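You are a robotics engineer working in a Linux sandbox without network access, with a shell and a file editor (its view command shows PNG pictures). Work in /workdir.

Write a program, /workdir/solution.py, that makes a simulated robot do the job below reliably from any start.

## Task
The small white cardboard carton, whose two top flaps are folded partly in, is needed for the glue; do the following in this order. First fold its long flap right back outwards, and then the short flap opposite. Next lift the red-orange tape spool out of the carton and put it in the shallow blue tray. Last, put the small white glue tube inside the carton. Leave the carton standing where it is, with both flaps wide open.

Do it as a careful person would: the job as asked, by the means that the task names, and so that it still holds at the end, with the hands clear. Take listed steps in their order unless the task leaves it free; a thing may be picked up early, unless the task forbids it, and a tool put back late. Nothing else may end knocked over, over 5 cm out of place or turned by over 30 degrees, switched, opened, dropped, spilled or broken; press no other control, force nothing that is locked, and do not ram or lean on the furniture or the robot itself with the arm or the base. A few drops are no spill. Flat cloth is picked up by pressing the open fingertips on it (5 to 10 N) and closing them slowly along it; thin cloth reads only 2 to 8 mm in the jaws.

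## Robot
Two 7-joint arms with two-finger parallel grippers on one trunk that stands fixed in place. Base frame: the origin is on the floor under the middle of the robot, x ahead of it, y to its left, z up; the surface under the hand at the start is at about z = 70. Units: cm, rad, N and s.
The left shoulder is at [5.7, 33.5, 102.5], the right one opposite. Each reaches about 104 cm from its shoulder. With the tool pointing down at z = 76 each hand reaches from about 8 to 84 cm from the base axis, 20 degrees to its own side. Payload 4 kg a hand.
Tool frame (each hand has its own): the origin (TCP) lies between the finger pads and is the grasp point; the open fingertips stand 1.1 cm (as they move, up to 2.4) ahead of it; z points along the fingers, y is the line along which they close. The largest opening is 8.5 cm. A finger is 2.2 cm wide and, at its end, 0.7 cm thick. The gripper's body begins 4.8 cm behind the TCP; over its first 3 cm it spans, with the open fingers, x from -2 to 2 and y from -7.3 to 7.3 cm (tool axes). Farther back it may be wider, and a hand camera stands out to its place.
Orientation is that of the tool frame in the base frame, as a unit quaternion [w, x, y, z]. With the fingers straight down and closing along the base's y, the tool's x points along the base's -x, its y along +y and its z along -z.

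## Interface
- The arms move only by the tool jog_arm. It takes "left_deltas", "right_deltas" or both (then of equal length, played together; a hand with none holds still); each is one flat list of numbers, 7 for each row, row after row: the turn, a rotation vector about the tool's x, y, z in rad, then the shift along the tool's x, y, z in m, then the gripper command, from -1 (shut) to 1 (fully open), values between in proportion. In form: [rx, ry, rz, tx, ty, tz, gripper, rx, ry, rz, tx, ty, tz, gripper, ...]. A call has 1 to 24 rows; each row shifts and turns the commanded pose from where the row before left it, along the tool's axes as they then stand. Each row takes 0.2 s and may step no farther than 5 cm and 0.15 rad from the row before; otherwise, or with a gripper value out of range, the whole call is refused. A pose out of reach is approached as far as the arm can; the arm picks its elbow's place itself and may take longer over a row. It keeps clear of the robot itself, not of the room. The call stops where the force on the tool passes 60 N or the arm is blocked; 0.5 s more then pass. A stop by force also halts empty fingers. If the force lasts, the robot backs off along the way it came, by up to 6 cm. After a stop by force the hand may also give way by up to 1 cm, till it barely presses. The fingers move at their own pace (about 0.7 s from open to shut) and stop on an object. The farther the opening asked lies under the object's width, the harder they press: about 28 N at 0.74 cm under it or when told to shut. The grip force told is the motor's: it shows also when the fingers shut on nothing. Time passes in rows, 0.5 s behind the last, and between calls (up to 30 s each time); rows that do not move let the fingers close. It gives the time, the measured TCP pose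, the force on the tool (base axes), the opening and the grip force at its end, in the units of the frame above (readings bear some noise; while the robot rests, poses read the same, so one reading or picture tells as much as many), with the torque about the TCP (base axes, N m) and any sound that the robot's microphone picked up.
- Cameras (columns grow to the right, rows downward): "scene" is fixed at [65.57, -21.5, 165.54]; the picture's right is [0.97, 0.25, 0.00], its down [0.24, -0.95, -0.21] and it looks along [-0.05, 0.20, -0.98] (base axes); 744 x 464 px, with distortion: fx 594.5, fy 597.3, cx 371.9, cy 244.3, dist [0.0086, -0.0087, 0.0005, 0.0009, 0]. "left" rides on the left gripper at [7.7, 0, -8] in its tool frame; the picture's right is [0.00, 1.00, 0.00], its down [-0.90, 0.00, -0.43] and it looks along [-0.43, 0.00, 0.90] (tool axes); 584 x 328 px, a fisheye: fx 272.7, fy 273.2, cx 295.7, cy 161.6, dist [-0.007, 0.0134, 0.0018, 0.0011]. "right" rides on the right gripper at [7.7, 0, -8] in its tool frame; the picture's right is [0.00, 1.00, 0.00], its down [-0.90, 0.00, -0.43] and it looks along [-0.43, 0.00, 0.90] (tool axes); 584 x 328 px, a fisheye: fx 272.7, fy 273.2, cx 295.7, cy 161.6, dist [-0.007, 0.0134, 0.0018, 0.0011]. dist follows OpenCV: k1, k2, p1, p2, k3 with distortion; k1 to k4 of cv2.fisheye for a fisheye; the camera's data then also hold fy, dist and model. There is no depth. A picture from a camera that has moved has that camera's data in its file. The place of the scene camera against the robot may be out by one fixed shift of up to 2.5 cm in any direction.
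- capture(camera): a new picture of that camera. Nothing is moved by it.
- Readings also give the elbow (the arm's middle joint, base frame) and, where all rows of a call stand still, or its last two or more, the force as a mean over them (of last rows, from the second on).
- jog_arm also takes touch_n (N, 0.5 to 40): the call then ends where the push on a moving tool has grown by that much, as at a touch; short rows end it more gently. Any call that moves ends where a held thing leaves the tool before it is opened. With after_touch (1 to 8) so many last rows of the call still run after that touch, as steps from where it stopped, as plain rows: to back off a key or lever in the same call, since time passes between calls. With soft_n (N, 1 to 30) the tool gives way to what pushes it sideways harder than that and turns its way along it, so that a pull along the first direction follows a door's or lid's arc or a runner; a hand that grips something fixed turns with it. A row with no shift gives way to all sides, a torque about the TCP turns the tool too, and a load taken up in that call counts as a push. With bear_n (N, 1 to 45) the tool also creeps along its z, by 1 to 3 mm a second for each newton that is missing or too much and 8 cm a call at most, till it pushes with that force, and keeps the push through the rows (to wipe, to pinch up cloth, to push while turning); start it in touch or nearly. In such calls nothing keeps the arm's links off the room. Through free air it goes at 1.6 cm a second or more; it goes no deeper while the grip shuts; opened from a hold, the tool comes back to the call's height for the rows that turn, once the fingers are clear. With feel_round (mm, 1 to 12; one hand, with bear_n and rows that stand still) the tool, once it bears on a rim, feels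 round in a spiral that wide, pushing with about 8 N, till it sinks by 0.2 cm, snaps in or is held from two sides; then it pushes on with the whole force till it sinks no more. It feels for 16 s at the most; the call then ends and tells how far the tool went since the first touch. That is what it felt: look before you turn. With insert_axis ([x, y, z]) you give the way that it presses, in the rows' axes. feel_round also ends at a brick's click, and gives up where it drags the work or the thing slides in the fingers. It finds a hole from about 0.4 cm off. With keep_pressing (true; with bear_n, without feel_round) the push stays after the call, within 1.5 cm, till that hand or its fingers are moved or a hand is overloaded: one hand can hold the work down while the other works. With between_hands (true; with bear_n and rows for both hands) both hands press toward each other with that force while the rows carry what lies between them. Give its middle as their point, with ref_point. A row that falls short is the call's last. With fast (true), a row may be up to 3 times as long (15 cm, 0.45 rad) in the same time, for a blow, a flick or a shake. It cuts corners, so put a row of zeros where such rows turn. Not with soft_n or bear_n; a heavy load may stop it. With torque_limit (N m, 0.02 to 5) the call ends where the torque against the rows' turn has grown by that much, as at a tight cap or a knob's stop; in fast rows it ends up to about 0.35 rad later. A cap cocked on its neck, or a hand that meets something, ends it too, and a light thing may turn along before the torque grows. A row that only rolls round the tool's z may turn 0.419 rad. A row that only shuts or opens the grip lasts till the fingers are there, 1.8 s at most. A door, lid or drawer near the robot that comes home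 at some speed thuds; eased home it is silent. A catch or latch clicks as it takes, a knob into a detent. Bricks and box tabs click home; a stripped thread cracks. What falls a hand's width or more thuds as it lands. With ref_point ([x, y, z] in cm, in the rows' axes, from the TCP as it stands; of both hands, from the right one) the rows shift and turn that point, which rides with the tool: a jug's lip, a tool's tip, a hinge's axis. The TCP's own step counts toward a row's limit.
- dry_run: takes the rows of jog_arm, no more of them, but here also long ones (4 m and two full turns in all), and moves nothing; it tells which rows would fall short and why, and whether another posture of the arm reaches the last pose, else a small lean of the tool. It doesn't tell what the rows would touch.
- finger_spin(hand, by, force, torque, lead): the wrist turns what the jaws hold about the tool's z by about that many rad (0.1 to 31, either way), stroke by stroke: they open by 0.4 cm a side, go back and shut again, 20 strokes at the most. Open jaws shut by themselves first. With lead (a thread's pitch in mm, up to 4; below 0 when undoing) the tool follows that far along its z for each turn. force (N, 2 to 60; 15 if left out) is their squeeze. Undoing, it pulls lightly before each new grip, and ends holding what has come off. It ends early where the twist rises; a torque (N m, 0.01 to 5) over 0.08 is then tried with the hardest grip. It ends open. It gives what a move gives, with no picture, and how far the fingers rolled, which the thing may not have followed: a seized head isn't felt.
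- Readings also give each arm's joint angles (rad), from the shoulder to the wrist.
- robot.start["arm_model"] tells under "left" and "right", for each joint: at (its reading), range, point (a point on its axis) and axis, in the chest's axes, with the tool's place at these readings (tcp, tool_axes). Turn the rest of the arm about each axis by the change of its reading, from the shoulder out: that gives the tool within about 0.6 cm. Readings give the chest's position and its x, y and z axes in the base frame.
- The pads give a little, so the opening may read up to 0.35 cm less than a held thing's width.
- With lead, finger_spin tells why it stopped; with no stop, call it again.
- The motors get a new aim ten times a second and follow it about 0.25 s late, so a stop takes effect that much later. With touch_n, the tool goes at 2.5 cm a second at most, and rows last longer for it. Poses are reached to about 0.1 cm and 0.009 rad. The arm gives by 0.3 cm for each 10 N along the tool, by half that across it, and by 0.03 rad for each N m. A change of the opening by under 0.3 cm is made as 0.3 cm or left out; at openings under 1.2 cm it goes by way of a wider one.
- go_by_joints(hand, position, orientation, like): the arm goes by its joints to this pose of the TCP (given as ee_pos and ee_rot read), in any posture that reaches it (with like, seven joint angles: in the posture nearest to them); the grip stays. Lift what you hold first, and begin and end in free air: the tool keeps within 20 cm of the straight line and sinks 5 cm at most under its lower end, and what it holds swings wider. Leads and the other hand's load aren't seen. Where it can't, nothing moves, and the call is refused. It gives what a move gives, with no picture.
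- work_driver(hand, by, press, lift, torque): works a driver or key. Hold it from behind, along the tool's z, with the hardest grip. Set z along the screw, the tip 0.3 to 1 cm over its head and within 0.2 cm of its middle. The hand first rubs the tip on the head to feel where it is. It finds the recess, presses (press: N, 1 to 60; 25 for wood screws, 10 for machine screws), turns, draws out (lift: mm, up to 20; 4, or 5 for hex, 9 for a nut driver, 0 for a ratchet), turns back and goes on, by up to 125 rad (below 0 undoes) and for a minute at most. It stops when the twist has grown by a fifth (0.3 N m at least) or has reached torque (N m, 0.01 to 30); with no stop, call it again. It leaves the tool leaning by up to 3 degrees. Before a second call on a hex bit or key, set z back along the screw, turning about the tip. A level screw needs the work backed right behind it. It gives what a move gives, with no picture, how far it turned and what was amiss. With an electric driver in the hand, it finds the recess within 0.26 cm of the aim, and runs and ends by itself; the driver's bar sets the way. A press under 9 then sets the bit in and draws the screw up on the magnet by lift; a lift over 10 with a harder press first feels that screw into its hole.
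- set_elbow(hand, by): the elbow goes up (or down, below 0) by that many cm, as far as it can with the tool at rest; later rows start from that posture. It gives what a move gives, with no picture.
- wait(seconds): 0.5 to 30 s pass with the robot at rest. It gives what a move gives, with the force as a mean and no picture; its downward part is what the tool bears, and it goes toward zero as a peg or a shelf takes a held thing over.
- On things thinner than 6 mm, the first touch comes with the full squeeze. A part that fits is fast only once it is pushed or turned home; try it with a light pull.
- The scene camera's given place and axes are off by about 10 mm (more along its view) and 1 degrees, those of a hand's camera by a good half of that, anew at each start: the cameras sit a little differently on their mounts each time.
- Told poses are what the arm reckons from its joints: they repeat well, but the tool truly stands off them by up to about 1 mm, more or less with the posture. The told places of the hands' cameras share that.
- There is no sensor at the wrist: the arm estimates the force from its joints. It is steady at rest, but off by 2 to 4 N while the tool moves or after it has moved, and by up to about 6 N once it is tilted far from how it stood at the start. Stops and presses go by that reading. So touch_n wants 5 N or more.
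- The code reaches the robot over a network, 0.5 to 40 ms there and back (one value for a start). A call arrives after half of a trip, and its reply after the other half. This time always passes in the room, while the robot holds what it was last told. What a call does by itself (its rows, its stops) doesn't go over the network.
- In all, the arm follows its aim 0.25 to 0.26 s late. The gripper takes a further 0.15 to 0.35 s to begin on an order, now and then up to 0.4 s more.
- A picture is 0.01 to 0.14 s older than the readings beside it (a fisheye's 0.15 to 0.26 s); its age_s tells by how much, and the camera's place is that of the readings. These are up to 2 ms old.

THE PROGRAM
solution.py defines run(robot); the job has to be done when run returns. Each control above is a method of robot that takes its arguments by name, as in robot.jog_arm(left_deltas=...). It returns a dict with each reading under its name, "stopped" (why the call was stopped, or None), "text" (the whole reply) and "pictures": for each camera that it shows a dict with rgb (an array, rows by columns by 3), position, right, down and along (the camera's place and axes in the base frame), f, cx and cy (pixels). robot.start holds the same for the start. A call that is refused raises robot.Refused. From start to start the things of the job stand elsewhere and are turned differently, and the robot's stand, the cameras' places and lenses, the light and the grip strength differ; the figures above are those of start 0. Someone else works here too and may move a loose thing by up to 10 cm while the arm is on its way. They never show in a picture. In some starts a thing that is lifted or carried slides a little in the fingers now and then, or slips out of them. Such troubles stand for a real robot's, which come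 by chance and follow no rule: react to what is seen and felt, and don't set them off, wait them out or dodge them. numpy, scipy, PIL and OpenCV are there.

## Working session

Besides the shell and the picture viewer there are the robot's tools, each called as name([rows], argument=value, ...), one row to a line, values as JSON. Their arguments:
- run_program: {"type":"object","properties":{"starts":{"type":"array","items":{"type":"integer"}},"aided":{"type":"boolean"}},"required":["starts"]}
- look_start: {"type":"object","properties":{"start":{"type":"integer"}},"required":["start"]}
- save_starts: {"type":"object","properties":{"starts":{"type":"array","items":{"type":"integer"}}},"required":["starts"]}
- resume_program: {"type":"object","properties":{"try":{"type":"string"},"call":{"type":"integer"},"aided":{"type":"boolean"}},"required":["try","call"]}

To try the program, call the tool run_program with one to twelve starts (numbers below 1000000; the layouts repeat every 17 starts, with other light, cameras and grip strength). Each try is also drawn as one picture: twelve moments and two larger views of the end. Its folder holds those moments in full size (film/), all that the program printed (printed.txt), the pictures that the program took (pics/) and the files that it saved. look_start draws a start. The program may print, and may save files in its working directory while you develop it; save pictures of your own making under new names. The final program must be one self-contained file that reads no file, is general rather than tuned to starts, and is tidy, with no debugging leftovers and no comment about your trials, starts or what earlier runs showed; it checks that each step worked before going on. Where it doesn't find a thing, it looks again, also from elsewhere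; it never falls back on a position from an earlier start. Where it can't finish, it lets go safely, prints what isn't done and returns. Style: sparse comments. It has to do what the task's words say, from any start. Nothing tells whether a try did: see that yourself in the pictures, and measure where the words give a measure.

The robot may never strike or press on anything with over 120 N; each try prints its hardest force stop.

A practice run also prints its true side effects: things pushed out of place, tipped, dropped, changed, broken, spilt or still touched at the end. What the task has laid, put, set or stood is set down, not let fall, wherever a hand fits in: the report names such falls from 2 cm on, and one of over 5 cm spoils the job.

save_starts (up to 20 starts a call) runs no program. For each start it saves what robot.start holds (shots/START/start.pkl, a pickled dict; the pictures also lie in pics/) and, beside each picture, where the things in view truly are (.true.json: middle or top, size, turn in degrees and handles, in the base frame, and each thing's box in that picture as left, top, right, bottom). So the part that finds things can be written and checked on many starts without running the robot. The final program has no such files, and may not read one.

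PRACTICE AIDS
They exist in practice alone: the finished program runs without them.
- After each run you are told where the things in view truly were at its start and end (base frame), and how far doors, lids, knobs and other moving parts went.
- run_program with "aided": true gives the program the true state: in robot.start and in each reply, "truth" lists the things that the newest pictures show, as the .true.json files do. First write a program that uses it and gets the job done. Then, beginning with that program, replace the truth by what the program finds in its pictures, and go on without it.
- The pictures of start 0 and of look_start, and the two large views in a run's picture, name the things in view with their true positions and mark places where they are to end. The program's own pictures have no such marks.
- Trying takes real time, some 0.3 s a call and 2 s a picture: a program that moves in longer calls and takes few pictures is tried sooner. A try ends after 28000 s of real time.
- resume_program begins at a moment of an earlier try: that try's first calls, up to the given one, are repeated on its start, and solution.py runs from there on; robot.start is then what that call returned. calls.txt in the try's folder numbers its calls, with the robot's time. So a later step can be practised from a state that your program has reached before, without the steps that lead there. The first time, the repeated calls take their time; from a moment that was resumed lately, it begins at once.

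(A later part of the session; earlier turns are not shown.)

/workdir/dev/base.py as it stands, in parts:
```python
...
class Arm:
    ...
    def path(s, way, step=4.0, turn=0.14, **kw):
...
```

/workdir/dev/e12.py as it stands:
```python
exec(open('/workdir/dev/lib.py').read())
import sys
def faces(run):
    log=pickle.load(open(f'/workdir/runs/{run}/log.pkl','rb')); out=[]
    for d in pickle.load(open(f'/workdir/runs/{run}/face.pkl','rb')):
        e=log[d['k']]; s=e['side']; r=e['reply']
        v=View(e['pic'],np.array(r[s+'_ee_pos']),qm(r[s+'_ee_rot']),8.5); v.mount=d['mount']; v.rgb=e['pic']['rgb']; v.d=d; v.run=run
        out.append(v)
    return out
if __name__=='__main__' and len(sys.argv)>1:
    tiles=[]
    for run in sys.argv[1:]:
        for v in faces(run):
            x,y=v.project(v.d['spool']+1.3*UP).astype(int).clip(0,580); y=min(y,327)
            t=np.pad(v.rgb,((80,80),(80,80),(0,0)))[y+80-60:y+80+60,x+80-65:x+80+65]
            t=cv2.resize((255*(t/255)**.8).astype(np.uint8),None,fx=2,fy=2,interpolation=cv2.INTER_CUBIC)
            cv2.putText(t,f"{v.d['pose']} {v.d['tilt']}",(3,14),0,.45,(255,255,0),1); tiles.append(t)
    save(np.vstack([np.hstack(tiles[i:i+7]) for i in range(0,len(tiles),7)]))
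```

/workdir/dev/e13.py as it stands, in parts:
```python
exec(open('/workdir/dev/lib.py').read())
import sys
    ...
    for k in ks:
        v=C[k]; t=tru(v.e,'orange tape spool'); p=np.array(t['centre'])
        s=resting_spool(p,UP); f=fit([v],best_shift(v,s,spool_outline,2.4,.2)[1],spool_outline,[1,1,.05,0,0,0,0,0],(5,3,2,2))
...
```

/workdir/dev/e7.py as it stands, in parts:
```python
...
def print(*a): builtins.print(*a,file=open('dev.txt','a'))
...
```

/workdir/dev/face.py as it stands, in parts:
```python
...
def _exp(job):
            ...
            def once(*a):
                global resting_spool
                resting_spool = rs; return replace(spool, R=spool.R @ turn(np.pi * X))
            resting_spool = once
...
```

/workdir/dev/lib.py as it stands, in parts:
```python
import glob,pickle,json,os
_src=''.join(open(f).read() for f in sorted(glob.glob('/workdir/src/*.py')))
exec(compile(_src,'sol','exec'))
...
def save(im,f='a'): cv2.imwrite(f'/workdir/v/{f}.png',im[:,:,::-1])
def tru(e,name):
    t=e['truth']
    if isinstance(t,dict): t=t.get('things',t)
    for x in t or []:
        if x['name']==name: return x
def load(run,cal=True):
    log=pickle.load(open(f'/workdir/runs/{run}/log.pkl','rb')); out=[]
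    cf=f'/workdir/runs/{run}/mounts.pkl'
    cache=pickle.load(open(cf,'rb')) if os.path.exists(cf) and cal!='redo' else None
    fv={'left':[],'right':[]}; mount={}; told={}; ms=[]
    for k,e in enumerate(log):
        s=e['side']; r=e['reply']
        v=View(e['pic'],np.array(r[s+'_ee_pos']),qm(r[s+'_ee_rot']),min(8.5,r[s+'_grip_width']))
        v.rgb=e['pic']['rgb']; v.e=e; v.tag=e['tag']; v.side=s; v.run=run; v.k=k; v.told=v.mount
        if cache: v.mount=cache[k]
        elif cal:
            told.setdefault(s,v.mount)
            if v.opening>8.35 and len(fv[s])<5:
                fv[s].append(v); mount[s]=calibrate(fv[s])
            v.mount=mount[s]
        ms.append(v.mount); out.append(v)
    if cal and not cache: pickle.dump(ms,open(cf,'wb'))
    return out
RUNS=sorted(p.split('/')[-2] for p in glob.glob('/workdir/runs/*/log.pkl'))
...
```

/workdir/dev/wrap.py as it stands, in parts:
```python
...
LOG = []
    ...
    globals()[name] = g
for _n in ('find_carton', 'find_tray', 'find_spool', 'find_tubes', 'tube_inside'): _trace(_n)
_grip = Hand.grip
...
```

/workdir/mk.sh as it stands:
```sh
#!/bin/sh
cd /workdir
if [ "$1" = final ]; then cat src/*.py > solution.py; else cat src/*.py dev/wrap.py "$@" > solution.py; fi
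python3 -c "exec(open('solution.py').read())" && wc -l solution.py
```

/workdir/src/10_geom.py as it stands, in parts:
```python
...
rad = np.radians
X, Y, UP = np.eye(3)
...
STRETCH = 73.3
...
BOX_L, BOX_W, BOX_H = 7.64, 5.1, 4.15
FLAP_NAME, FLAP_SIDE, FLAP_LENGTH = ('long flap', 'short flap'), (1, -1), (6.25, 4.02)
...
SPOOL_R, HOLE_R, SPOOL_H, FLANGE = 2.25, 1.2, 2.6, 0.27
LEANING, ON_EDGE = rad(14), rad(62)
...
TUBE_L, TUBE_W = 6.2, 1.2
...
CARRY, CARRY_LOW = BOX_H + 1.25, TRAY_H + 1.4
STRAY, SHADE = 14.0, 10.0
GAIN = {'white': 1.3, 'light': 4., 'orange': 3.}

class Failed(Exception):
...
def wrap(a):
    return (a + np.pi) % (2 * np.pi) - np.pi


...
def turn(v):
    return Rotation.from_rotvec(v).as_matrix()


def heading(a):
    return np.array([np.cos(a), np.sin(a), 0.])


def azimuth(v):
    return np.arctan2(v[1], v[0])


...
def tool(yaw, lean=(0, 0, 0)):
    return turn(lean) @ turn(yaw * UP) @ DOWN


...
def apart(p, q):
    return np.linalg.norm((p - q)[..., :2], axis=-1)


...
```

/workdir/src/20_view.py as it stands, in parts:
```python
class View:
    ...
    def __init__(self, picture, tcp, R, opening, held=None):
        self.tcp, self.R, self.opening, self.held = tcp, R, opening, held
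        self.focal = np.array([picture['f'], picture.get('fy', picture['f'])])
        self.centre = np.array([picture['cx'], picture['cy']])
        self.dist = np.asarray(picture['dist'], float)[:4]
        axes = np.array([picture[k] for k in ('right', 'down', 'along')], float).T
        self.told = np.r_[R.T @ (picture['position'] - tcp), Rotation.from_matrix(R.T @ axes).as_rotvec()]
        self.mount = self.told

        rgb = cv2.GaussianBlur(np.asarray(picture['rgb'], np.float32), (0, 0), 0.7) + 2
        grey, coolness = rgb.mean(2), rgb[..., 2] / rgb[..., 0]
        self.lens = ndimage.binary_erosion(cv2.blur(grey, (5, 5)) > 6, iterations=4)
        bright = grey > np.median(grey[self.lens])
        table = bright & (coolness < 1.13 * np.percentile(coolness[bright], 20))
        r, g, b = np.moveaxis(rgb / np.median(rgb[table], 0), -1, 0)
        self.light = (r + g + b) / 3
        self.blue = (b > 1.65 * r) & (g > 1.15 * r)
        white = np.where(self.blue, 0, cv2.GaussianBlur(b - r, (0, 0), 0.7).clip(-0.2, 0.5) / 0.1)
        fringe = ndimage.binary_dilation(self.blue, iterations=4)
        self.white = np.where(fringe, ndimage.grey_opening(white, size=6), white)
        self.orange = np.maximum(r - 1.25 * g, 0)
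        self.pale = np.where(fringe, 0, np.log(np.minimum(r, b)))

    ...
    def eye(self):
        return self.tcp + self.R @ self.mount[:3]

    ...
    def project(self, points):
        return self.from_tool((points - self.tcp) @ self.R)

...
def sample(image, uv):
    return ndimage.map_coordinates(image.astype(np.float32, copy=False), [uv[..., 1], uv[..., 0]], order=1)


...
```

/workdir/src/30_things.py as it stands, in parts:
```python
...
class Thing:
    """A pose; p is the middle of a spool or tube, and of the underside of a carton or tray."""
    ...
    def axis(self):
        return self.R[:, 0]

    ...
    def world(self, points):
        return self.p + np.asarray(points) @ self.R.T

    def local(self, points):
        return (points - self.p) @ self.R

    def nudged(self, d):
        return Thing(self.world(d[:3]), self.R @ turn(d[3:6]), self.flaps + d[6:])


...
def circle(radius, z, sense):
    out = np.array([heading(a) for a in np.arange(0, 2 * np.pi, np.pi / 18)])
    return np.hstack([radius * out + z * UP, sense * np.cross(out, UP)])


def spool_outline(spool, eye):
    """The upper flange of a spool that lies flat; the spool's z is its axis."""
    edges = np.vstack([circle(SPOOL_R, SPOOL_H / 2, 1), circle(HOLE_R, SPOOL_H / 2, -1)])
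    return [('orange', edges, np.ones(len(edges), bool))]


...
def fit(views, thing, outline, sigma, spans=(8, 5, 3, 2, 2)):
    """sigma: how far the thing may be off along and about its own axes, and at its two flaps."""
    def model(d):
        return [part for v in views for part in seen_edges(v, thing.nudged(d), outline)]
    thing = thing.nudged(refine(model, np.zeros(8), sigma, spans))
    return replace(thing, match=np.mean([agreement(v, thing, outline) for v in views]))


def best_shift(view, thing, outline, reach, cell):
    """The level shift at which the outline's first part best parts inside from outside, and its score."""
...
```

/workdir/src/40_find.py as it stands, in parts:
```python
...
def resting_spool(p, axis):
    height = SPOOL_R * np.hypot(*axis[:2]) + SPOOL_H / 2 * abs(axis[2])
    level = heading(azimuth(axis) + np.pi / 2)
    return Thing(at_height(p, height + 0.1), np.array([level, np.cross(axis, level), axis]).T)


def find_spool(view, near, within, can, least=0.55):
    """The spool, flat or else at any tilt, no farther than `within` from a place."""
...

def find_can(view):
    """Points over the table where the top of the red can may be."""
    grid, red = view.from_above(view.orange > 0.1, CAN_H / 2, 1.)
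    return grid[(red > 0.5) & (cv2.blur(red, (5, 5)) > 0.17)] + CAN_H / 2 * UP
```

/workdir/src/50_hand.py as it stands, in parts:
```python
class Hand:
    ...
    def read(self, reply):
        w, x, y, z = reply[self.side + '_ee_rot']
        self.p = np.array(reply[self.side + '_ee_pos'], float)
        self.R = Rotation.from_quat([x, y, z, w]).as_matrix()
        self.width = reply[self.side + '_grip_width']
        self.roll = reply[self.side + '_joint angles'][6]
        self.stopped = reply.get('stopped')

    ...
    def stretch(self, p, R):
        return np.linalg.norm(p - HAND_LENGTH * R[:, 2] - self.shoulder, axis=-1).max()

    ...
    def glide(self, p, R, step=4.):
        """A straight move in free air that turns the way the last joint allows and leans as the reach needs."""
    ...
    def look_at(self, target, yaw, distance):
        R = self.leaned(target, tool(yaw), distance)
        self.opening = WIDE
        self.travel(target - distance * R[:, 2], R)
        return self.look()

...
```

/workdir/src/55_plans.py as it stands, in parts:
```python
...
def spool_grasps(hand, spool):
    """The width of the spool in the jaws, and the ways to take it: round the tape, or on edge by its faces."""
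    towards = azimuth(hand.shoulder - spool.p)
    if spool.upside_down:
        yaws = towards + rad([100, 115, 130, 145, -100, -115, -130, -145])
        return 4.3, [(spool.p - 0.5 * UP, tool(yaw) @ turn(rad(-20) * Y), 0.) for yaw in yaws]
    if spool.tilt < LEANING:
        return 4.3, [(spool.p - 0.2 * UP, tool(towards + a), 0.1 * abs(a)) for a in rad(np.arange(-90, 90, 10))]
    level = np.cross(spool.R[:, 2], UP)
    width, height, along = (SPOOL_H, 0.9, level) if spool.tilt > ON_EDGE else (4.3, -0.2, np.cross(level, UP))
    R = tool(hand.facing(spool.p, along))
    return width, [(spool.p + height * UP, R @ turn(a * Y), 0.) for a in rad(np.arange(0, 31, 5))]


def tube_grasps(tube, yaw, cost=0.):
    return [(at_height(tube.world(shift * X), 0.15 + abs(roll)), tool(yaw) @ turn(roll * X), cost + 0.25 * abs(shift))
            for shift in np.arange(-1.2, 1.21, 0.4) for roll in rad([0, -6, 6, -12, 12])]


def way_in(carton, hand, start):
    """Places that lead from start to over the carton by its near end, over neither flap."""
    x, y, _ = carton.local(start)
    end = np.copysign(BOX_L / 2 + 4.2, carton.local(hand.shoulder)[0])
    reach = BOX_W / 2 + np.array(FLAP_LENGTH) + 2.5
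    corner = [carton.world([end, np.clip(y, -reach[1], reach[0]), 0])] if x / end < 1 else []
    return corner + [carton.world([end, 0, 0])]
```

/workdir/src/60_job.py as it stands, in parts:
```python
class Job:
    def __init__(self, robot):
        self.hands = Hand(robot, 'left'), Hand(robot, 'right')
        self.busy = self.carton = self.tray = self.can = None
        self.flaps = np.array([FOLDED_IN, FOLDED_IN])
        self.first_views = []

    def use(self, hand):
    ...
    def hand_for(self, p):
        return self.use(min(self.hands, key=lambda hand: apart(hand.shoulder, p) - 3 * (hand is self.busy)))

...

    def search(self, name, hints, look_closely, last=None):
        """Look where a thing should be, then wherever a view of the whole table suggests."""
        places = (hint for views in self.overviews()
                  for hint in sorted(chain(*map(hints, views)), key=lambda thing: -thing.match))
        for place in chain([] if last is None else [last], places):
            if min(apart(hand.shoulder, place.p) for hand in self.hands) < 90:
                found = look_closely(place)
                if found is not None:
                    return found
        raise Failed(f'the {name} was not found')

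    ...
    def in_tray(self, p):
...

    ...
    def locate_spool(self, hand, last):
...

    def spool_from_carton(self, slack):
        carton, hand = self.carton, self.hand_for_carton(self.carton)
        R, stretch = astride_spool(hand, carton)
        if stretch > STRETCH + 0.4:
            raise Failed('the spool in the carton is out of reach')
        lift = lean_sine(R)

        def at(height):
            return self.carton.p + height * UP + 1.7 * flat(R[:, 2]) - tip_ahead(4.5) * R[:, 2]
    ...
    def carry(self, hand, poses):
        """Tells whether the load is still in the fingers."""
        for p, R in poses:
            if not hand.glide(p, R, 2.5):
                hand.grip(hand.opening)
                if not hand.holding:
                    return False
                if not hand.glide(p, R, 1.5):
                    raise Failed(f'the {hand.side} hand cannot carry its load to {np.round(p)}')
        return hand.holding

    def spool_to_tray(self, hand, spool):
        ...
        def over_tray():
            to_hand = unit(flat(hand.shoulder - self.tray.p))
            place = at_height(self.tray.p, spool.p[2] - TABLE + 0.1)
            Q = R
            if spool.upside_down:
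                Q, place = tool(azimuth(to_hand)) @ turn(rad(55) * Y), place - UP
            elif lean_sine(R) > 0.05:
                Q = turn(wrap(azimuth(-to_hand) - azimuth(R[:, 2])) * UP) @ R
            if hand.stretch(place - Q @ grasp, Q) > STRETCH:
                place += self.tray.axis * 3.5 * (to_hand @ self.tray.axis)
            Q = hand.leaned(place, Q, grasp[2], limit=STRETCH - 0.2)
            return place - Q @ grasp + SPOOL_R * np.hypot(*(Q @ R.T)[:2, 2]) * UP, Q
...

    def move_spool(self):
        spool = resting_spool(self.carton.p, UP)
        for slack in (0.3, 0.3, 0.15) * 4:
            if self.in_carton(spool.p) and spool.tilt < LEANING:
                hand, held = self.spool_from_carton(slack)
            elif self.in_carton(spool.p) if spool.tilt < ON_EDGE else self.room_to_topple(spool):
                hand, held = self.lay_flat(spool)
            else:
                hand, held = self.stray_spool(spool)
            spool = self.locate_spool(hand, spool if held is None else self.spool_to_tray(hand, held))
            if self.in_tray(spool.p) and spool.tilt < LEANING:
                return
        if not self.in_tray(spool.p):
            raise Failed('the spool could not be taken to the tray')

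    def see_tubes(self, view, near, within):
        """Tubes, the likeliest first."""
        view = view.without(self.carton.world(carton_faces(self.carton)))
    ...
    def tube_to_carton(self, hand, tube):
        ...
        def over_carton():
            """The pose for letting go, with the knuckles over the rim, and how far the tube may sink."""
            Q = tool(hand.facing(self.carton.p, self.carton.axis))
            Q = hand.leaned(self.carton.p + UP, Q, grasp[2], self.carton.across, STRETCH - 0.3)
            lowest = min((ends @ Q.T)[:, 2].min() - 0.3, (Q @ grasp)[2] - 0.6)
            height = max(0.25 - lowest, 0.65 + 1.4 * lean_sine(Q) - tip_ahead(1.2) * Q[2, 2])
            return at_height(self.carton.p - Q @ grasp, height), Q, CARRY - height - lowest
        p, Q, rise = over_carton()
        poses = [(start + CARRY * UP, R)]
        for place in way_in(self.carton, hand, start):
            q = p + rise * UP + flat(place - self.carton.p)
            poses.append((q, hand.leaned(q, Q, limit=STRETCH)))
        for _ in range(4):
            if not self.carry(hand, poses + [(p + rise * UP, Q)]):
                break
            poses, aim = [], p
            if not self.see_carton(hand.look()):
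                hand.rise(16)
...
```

View /workdir/v/a.png

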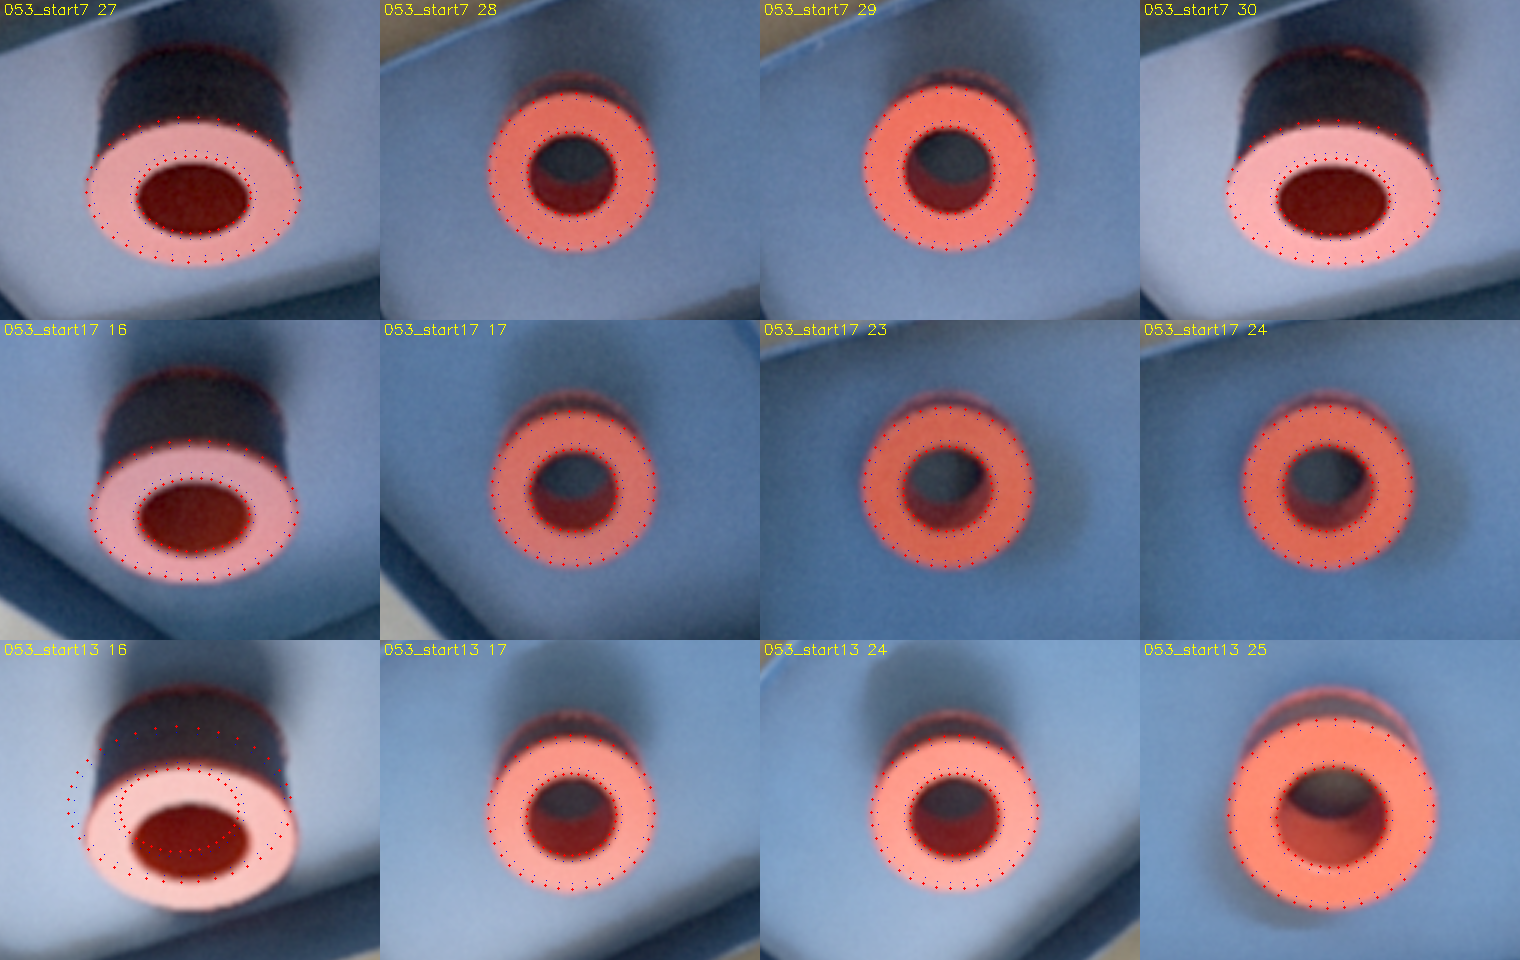

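```bash
cd /workdir; cat > dev/e14.py <<'E'
exec(open('/workdir/dev/lib.py').read())
import sys
part=int(sys.argv[1])
def chans(v):
    rgb=cv2.GaussianBlur(np.asarray(v.rgb,np.float32),(0,0),0.7)+2
    grey,cool=rgb.mean(2),rgb[...,2]/rgb[...,0]; bright=grey>np.median(grey[v.lens]); table=bright&(cool<1.13*np.percentile(cool[bright],20))
    r,g,b=np.moveaxis(rgb/np.median(rgb[table],0),-1,0)
    v.red=r; v.warm=np.maximum(r-1.1*g,0); v.warm2=np.maximum(r-g,0); v.warm3=np.maximum(r-g,-0.15)+.15
GAIN.update(red=3.,warm=3.,warm2=3.,warm3=3.)
def mk(a,b):
    def o(s,eye): return [(c,circle(R,SPOOL_H/2,k),np.ones(36,bool)) for c,R,k in((a,SPOOL_R,1),(b,HOLE_R,-1))]
    return o
VAR={'A':spool_outline,'B':mk('orange','red'),'C':mk('warm','red'),'D':mk('warm2','red'),'E':mk('warm3','red')}
tilts=[UP*np.cos(t)+heading(a)*np.sin(t) for t in rad([25,45,67,90]) for a in rad(np.arange(0,360,20))]
out=[]; runs=[r for r in RUNS if r>='030' and (os.path.exists(f'/workdir/runs/{r}/mounts.pkl') or r>='052')]
for run in runs[part::2]:
    log=pickle.load(open(f'/workdir/runs/{run}/log.pkl','rb'))
    if not log or not log[0].get('truth'): continue
    C=load(run); n=0
    for v in C:
        t=tru(v.e,'orange tape spool')
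        if t is None or 'tilt' not in t or v.opening<8 or not any(w in v.tag for w in('spool','look_closely')) or 'tube' in v.tag or 'carton' in v.tag.replace('spool_from_carton',''): continue
        p=np.array(t['centre'])
        if np.linalg.norm(p-v.eye)>28 or sample(v.clear,v.project(p[None]))[0]<.9: continue
        n+=1
        if n>28: break
        chans(v); spot=p+np.r_[np.random.default_rng(v.k).normal(0,.5,2),0]; row=dict(run=run,k=v.k,tilt=t['tilt'],p=p)
        for name,o in VAR.items():
            f=fit([v],best_shift(v,resting_spool(spot,UP),o,2.4,.2)[1],o,[1,1,.05,0,0,0,0,0],(5,3,2,2)); row[name]=(f.match,apart(f.p,p))
        pl=sorted((best_shift(v,resting_spool(spot,a),tilted_spool_outline,2.4,.2) for a in tilts),key=lambda e:-e[0])
        s=max((fit([v],s,tilted_spool_outline,[1,.2,.2,.3,.3,0,0,0],(5,3,2,2)) for _,s in pl[:5]),key=lambda s:s.match); row['T']=(s.match,np.degrees(s.tilt))
        out.append(row)
    pickle.dump(out,open(f'/workdir/dev/glare{part}.pkl','wb'))
print(len(out))
E
(OMP_NUM_THREADS=1 timeout 560 python3 dev/e14.py 0 & OMP_NUM_THREADS=1 timeout 560 python3 dev/e14.py 1; wait); cat > dev/e15.py <<'E'
import pickle,numpy as np
R=pickle.load(open('/workdir/dev/glare0.pkl','rb'))+pickle.load(open('/workdir/dev/glare1.pkl','rb'))
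flat=[r for r in R if min(r['tilt'],180-r['tilt'])<5]; til=[r for r in R if min(r['tilt'],180-r['tilt'])>18]
print(len(flat),len(til))
for n in 'ABCDE':
    lev=lambda r:r[n][0]>max(r['T'][0]-.3,.55)
    m=np.array([r[n] for r in flat])
    print(n,'flat missed',sum(not lev(r) for r in flat),'match pct',np.percentile(m[:,0],[0,1,5,25]).round(2),'err',np.percentile(m[:,1],[50,95,100]).round(2),'| tilted as flat',[(r['tilt'],round(r[n][0],2),round(r['T'][0],2)) for r in til if lev(r)],np.percentile([r[n][0] for r in til],[50,95,100]).round(2))
E
python3 dev/e15.py
```

```text
89
101
167 23
A flat missed 25 match pct [0.21 0.21 0.52 0.85] err [0.1  0.2  0.98] | tilted as flat [] [0.24 0.26 0.28]
B flat missed 0 match pct [0.66 0.69 0.9  0.99] err [0.09 0.19 0.29] | tilted as flat [] [0.23 0.27 0.28]
C flat missed 0 match pct [0.87 0.9  0.9  0.99] err [0.09 0.19 0.28] | tilted as flat [] [0.25 0.28 0.29]
D flat missed 0 match pct [0.9  0.9  0.93 1.  ] err [0.09 0.19 0.28] | tilted as flat [] [0.24 0.28 0.29]
E flat missed 0 match pct [0.89 0.9  0.92 0.99] err [0.08 0.19 0.28] | tilted as flat [] [0.26 0.28 0.29]
```

```bash
cd /workdir; python3 - <<'E'
def sub(f,a,b):
    s=open(f).read(); assert s.count(a)==1,(f,a,s.count(a)); open(f,'w').write(s.replace(a,b))
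import glob
def anysub(a,b):
    fs=[f for f in glob.glob('/workdir/src/*.py') if a in open(f).read()]; assert len(fs)==1,(a,fs); sub(fs[0],a,b)
anysub("GAIN = {'white': 1.3, 'light': 4., 'orange': 3.}","GAIN = {'white': 1.3, 'light': 4., 'orange': 3., 'warm': 3., 'red': 3.}")
anysub("        self.orange = np.maximum(r - 1.25 * g, 0)\n","        self.red, self.warm, self.orange = r, np.maximum(r - g, 0), np.maximum(r - 1.25 * g, 0)\n")
anysub('''    """The upper flange of a spool that lies flat; the spool's z is its axis."""
    edges = np.vstack([circle(SPOOL_R, SPOOL_H / 2, 1), circle(HOLE_R, SPOOL_H / 2, -1)])
    return [('orange', edges, np.ones(len(edges), bool))]''','''    """The upper flange of a spool that lies flat, which glare may turn pale; the spool's z is its axis."""
    rims = {'warm': circle(SPOOL_R, SPOOL_H / 2, 1), 'red': circle(HOLE_R, SPOOL_H / 2, -1)}
    return [(channel, edges, np.ones(len(edges), bool)) for channel, edges in rims.items()]''')
E
cat > dev/e16.py <<'E'
import sys; sys.argv=sys.argv[:1]
exec(open('/workdir/dev/e12.py').read())
D=[]
for run in [r for r in RUNS if os.path.exists(f'/workdir/runs/{r}/face.pkl')]:
    for v in faces(run):
        if v.d['pose'][2] in (15,50): continue
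        s=fit([v],best_shift(v,resting_spool(v.d['spool'],UP),spool_outline,1.,.2)[1],spool_outline,[1,1,.1,0,0,0,0,0],(5,3,2,2))
        a=azimuth(s.p-v.eye)+rad(np.arange(-180,180,3)); r=np.arange(0.7,1.801,0.0125)
        out=np.stack([np.cos(a),np.sin(a),0*a],1)
        uv=v.project(s.p+SPOOL_H/2*UP+out[:,None]*r[None,:,None])
        P=np.stack([ndimage.map_coordinates(v.rgb[...,c].astype(np.float32),[uv[...,1],uv[...,0]],order=3) for c in range(3)],-1)
        c=v.project(s.p+SPOOL_H/2*UP).astype(int); 
        D.append(dict(run=run,pose=v.d['pose'],flip=v.d['tilt']>90,P=P,uv=uv,match=s.match,s=(s.p,s.R),k=v.d['k'],rgb=v.rgb))
pickle.dump(D,open('/workdir/dev/faces.pkl','wb'))
print(len(D),sum(d['flip'] for d in D),np.percentile([d['match'] for d in D],[0,5,50]))
rows=[]
for run in ('053_start13','053_start7','053_start2','053_start4'):
    for flip in (False,True):
        ds=[d for d in D if d['run']==run and d['flip']==flip][:5]
        rows.append(np.hstack([np.pad(cv2.resize(d['P'].transpose(1,0,2).clip(0,255).astype(np.uint8),(360,120)),((1,1),(2,2),(0,0))) for d in ds]))
save(np.vstack(rows))
E
python3 dev/e16.py
```

```text
135 45 [0.889 0.926 1.   ]Traceback (most recent call last):
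  File "/workdir/dev/e16.py", line 20, in <module>
    rows.append(np.hstack([np.pad(cv2.resize(d['P'].transpose(1,0,2).clip(0,255).astype(np.uint8),(360,120)),((1,1),(2,2),(0,0))) for d in ds]))
                ~~~~~~~~~^^^^^^^^^^^^^^^^^^^^^^^^^^^^^^^^^^^^^^^^^^^^^^^^^^^^^^^^^^^^^^^^^^^^^^^^^^^^^^^^^^^^^^^^^^^^^^^^^^^^^^^^^^^^^^^^^^^^^^
    return _nx.concatenate(arrs, 1, dtype=dtype, casting=casting)
           ~~~~~~~~~~~~~~~^^^^^^^^^^^^^^^^^^^^^^^^^^^^^^^^^^^^^^^
ValueError: need at least one array to concatenate
```

View /workdir/v/a.png

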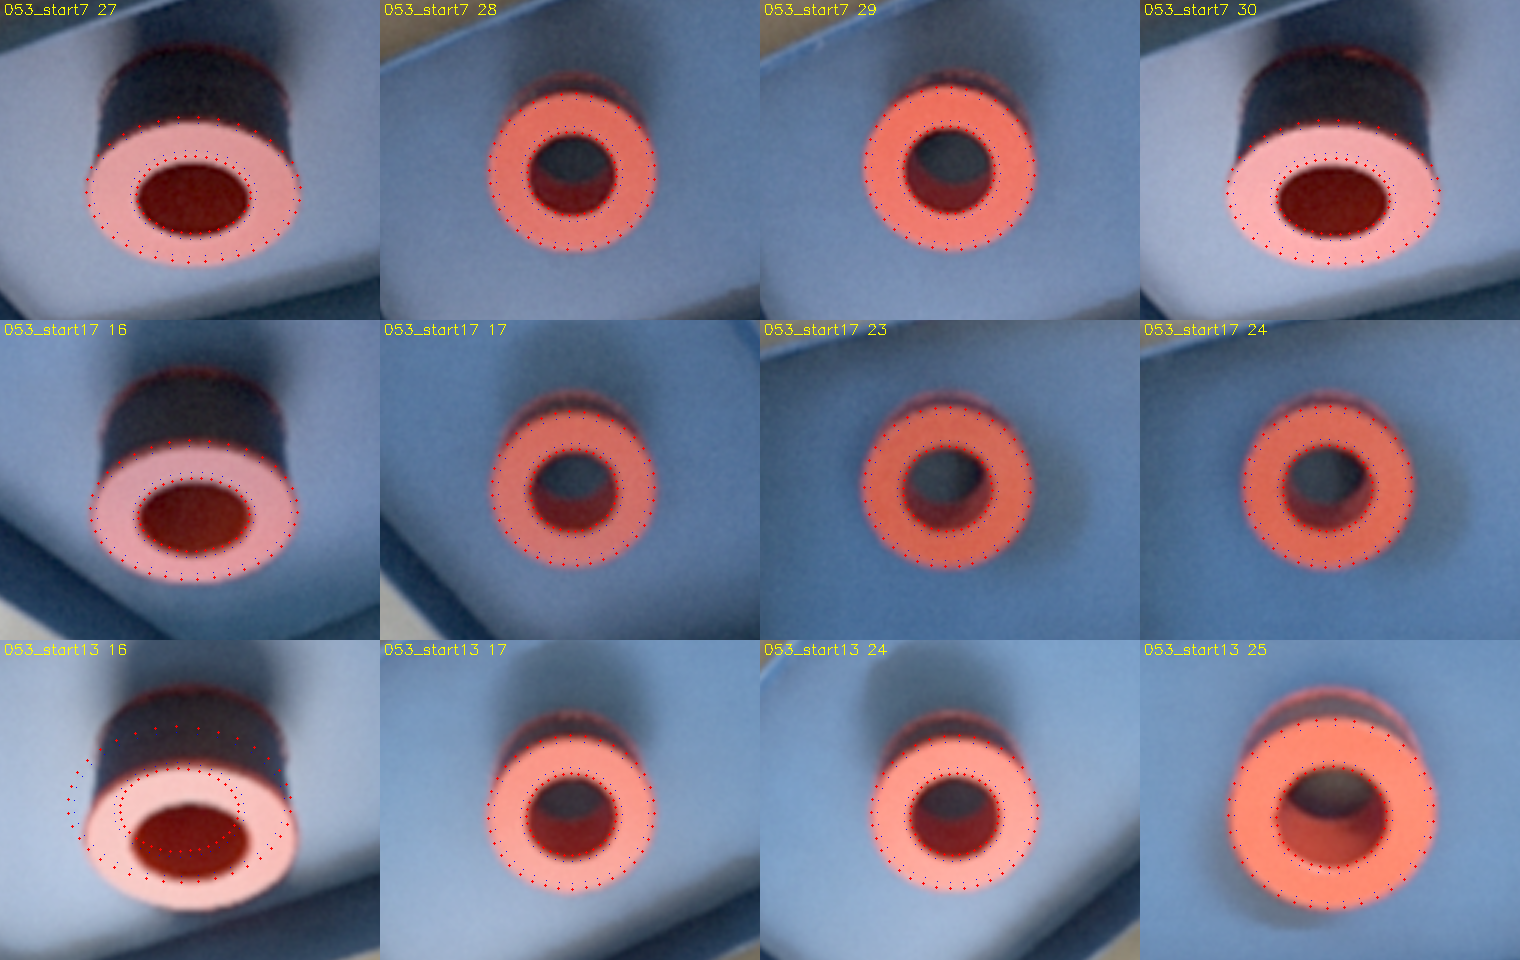

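```bash
cd /workdir; cat > dev/e17.py <<'E'
exec(open('/workdir/dev/lib.py').read())
D=pickle.load(open('/workdir/dev/faces.pkl','rb')); rows=[]
for run,flip in [('053_start13',0),('053_start17',0),('053_start7',0),('053_start7',1),('053_start2',0),('053_start2',1),('053_start4',0),('053_start4',1)]:
    ds=[d for d in D if d['run']==run and d['flip']==flip][:5]
    rows.append(np.hstack([np.pad(cv2.resize(d['P'].transpose(1,0,2).clip(0,255).astype(np.uint8),(300,100)),((1,1),(2,2),(0,0))) for d in ds]))
save(np.vstack(rows))
E
python3 dev/e17.py
```

```text
(no output)
```

View /workdir/v/a.png

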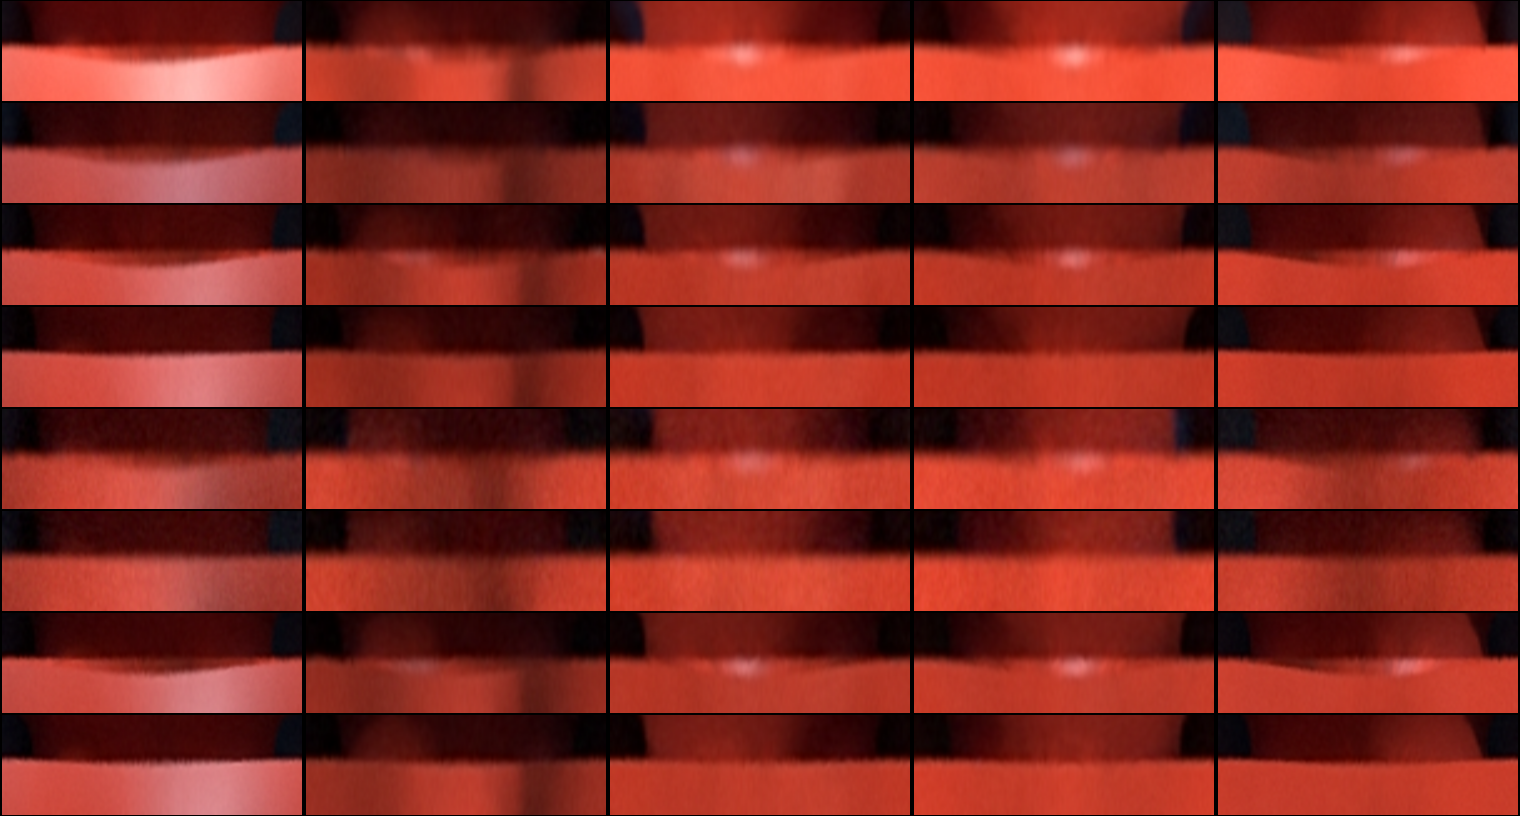

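```bash
cd /workdir; python3 - <<'E'
import glob
def anysub(a,b):
    fs=[f for f in glob.glob('/workdir/src/*.py') if a in open(f).read()]; assert len(fs)==1,(a,fs)
    s=open(fs[0]).read(); assert s.count(a)==1; open(fs[0],'w').write(s.replace(a,b))
anysub('''def find_can(view):''','''def chamfer_glint(view, spool):
    """How much paler the far edge of the hole is than what lies beside it; only the top face has a chamfer there."""
    rays = np.array([heading(azimuth(spool.p - view.eye) + a) for a in rad(np.arange(-90, 91, 3))])
    uv = view.project(spool.p + SPOOL_H / 2 * UP + rays[:, None] * (HOLE_R + np.linspace(-0.3, 0.45, 31))[:, None])
    red = sample(view.red, uv)
    pale = ndimage.gaussian_filter(3 * sample(view.light, uv) - red, (2, 1))
    return np.max(pale[:, 8:22].max(1) - np.maximum(pale[:, :4].mean(1), pale[:, -6:].mean(1))) / red[:, -6:].mean()


def find_can(view):''')
E
cat > dev/e18.py <<'E'
import sys; RS=sys.argv[1:]; sys.argv=sys.argv[:1]
exec(open('/workdir/dev/e12.py').read())
import collections; S=collections.defaultdict(list)
for run in RS or [r for r in RUNS if os.path.exists(f'/workdir/runs/{r}/face.pkl')]:
    for v in faces(run):
        if v.d['pose'][2] in (15,50): continue
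        s=fit([v],best_shift(v,resting_spool(v.d['spool'],UP),spool_outline,1.,.2)[1],spool_outline,[1,1,.05,0,0,0,0,0],(5,3,2,2))
        S[v.d['pose'][:2],v.d['tilt']>90].append(chamfer_glint(v,s))
for k in sorted(S): print(k,np.sort(S[k]).round(2))
E
python3 dev/e18.py
```

```text
((-120, -22), False) [0.12 0.23 0.24 0.27 0.29 0.29 0.32 0.33 0.33 0.37 0.41 0.42 0.44 0.44 0.51 0.54 0.54 0.71]
((-120, -22), True) [0.03 0.03 0.03 0.03 0.03 0.03 0.04 0.04 0.05]
((-60, 0), False) [0.34 0.36 0.37 0.38 0.38 0.43 0.45 0.47 0.51 0.51 0.53 0.54 0.55 0.55 0.57 0.58 0.67 0.71]
((-60, 0), True) [0.02 0.02 0.02 0.02 0.02 0.03 0.03 0.03 0.04]
((0, 0), False) [0.24 0.26 0.26 0.27 0.29 0.29 0.38 0.4  0.41 0.41 0.43 0.43 0.46 0.47 0.47 0.5  0.58 0.6 ]
((0, 0), True) [0.02 0.02 0.02 0.02 0.02 0.03 0.03 0.03 0.03]
((60, 0), False) [0.   0.01 0.02 0.04 0.05 0.06 0.08 0.09 0.09 0.15 0.17 0.19 0.2  0.23 0.28 0.34 0.43 0.47]
((60, 0), True) [0.02 0.03 0.03 0.03 0.03 0.04 0.04 0.04 0.04]
((120, -22), False) [0.01 0.01 0.02 0.02 0.02 0.02 0.02 0.02 0.02 0.03 0.03 0.03 0.04 0.04 0.04 0.04 0.04 0.13]
((120, -22), True) [0.02 0.03 0.04 0.04 0.05 0.05 0.05 0.05 0.06]
```

```bash
cd /workdir; python3 - <<'E'
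import glob
def anysub(a,b):
    fs=[f for f in glob.glob('/workdir/src/*.py') if a in open(f).read()]; assert len(fs)==1,(a,fs)
    s=open(fs[0]).read(); assert s.count(a)==1,a; open(fs[0],'w').write(s.replace(a,b))
anysub("yaws = towards + rad([100, 115, 130, 145, -100, -115, -130, -145])","yaws = towards - hand.sign * rad([100, 115, 130, 145])")
anysub('''def tube_grasps(''','''def standing_turn(hand, p):
    """The tool's turn that stands an upside-down spool on its edge, leaning as far sideways as the reach allows."""
    yaws = azimuth(hand.shoulder - p) - hand.sign * rad(np.arange(90, -1, -10))
    return min((tool(yaw) @ turn(rad(55) * Y) for yaw in yaws), key=lambda R: max(hand.stretch(p, R), STRETCH - 3))


def tube_grasps(''')
anysub("Q, place = tool(azimuth(to_hand)) @ turn(rad(55) * Y), place - UP","Q, place = standing_turn(hand, place), place - UP")
anysub('''def way_in(''','''def out_from_under(carton, tube):
    """The shortest shift along the tube that leaves no part of it under a flap."""
    for shift in sorted(np.arange(-5, 5.1, 0.5), key=abs):
        x, y, _ = carton.local(tube.world(np.outer(shift + np.linspace(-TUBE_L, TUBE_L, 13) / 2, X))).T
        if not np.any((abs(x) < BOX_L / 2 + 0.9) & (abs(y) < BOX_W / 2 + np.where(y > 0, *FLAP_LENGTH) + 0.9)):
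            return shift * flat(tube.axis)
    return np.zeros(3)


def way_in(''')
anysub('''        poses = [(start + CARRY * UP, R)]
        for place in way_in(self.carton, hand, start):''','''        free = start + out_from_under(self.carton, tube)
        poses = [(free + 0.5 * UP, R)] if apart(free, start) else []
        poses.append((free + CARRY * UP, R))
        for place in way_in(self.carton, hand, free):''')
anysub('''                if not hand.holding:
                    return False
                if not hand.glide(p, R, 1.5):
                    raise Failed(f'the {hand.side} hand cannot carry its load to {np.round(p)}')
        return hand.holding''','''                if not hand.holding:
                    break
                if not hand.glide(p, R, 1.5):
                    raise Failed(f'the {hand.side} hand cannot carry its load to {np.round(p)}')
        self.dropped |= not hand.holding
        return hand.holding''')
anysub('''        self.first_views = []
''','''        self.first_views, self.dropped = [], False
''')
anysub('''    def move_spool(self):
        spool = resting_spool(self.carton.p, UP)
        for slack in (0.3, 0.3, 0.15) * 4:''','''    def top_face_up(self, spool):
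        hand = self.hand_for(spool.p)
        for yaw in azimuth(hand.shoulder - spool.p) + rad([0, -60, 60]):
            view = hand.look_at(spool.p, yaw, 4.5)
            seen = find_spool(view, spool.p, 4, self.can)
            if seen is not None and chamfer_glint(view, seen) > 0.1:
                return True
        return False

    def move_spool(self):
        spool = resting_spool(self.carton.p, UP)
        for slack in (0.3, 0.3, 0.15) * 6:''')
anysub('''            if self.in_tray(spool.p) and spool.tilt < LEANING:
                return
        if not self.in_tray(spool.p):
            raise Failed('the spool could not be taken to the tray')''','''            if self.in_tray(spool.p) and spool.tilt < LEANING:
                if not self.dropped or self.top_face_up(spool):
                    return
                spool = spool.turned_over()
        if not self.in_tray(spool.p):
            raise Failed('the spool could not be taken to the tray')
        print('The spool is in the tray, but could not be laid with its top face up.')''')
anysub("return replace(spool, R=spool.R @ turn(np.pi * X))","return spool.turned_over()")
anysub('''    def nudged(self, d):''','''    def turned_over(self):
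        return replace(self, R=self.R @ turn(np.pi * X))

    def nudged(self, d):''')
s=open('/workdir/dev/wrap.py').read()
s=s.replace("'find_tubes', 'tube_inside')","'find_tubes', 'tube_inside', 'chamfer_glint', 'out_from_under')"); open('/workdir/dev/wrap.py','w').write(s)
E
cat > dev/flip.py <<'E'


def _tilt():
    t = LOG[-1]['truth']; t = t.get('things', t) if isinstance(t, dict) else t
    s = [x for x in t or [] if 'spool' in x['name']]
    return s[0]['tilt'] if s else np.nan
_glint = chamfer_glint
def chamfer_glint(v, s):
    g = _glint(v, s); print('%.2f@%s' % (g, _tilt()), end=' ', file=open('face.txt', 'a')); return g
def _exp(job):
    global resting_spool
    spool = job.locate_spool(job.hand_for(job.tray.p), Thing(job.tray.p, np.eye(3)))
    job.top_face_up(spool)
    rs = resting_spool
    def once(*a):
        global resting_spool
        resting_spool = rs; return spool.turned_over()
    resting_spool = once; job.dropped = True
    job.move_spool()
    print('END', _tilt(), 'looks', len(LOG), file=open('face.txt', 'a'))
    raise Failed('harness end')
Job.stow_tube = _exp
E
./mk.sh dev/flip.py
```

```text
1389 solution.py
```

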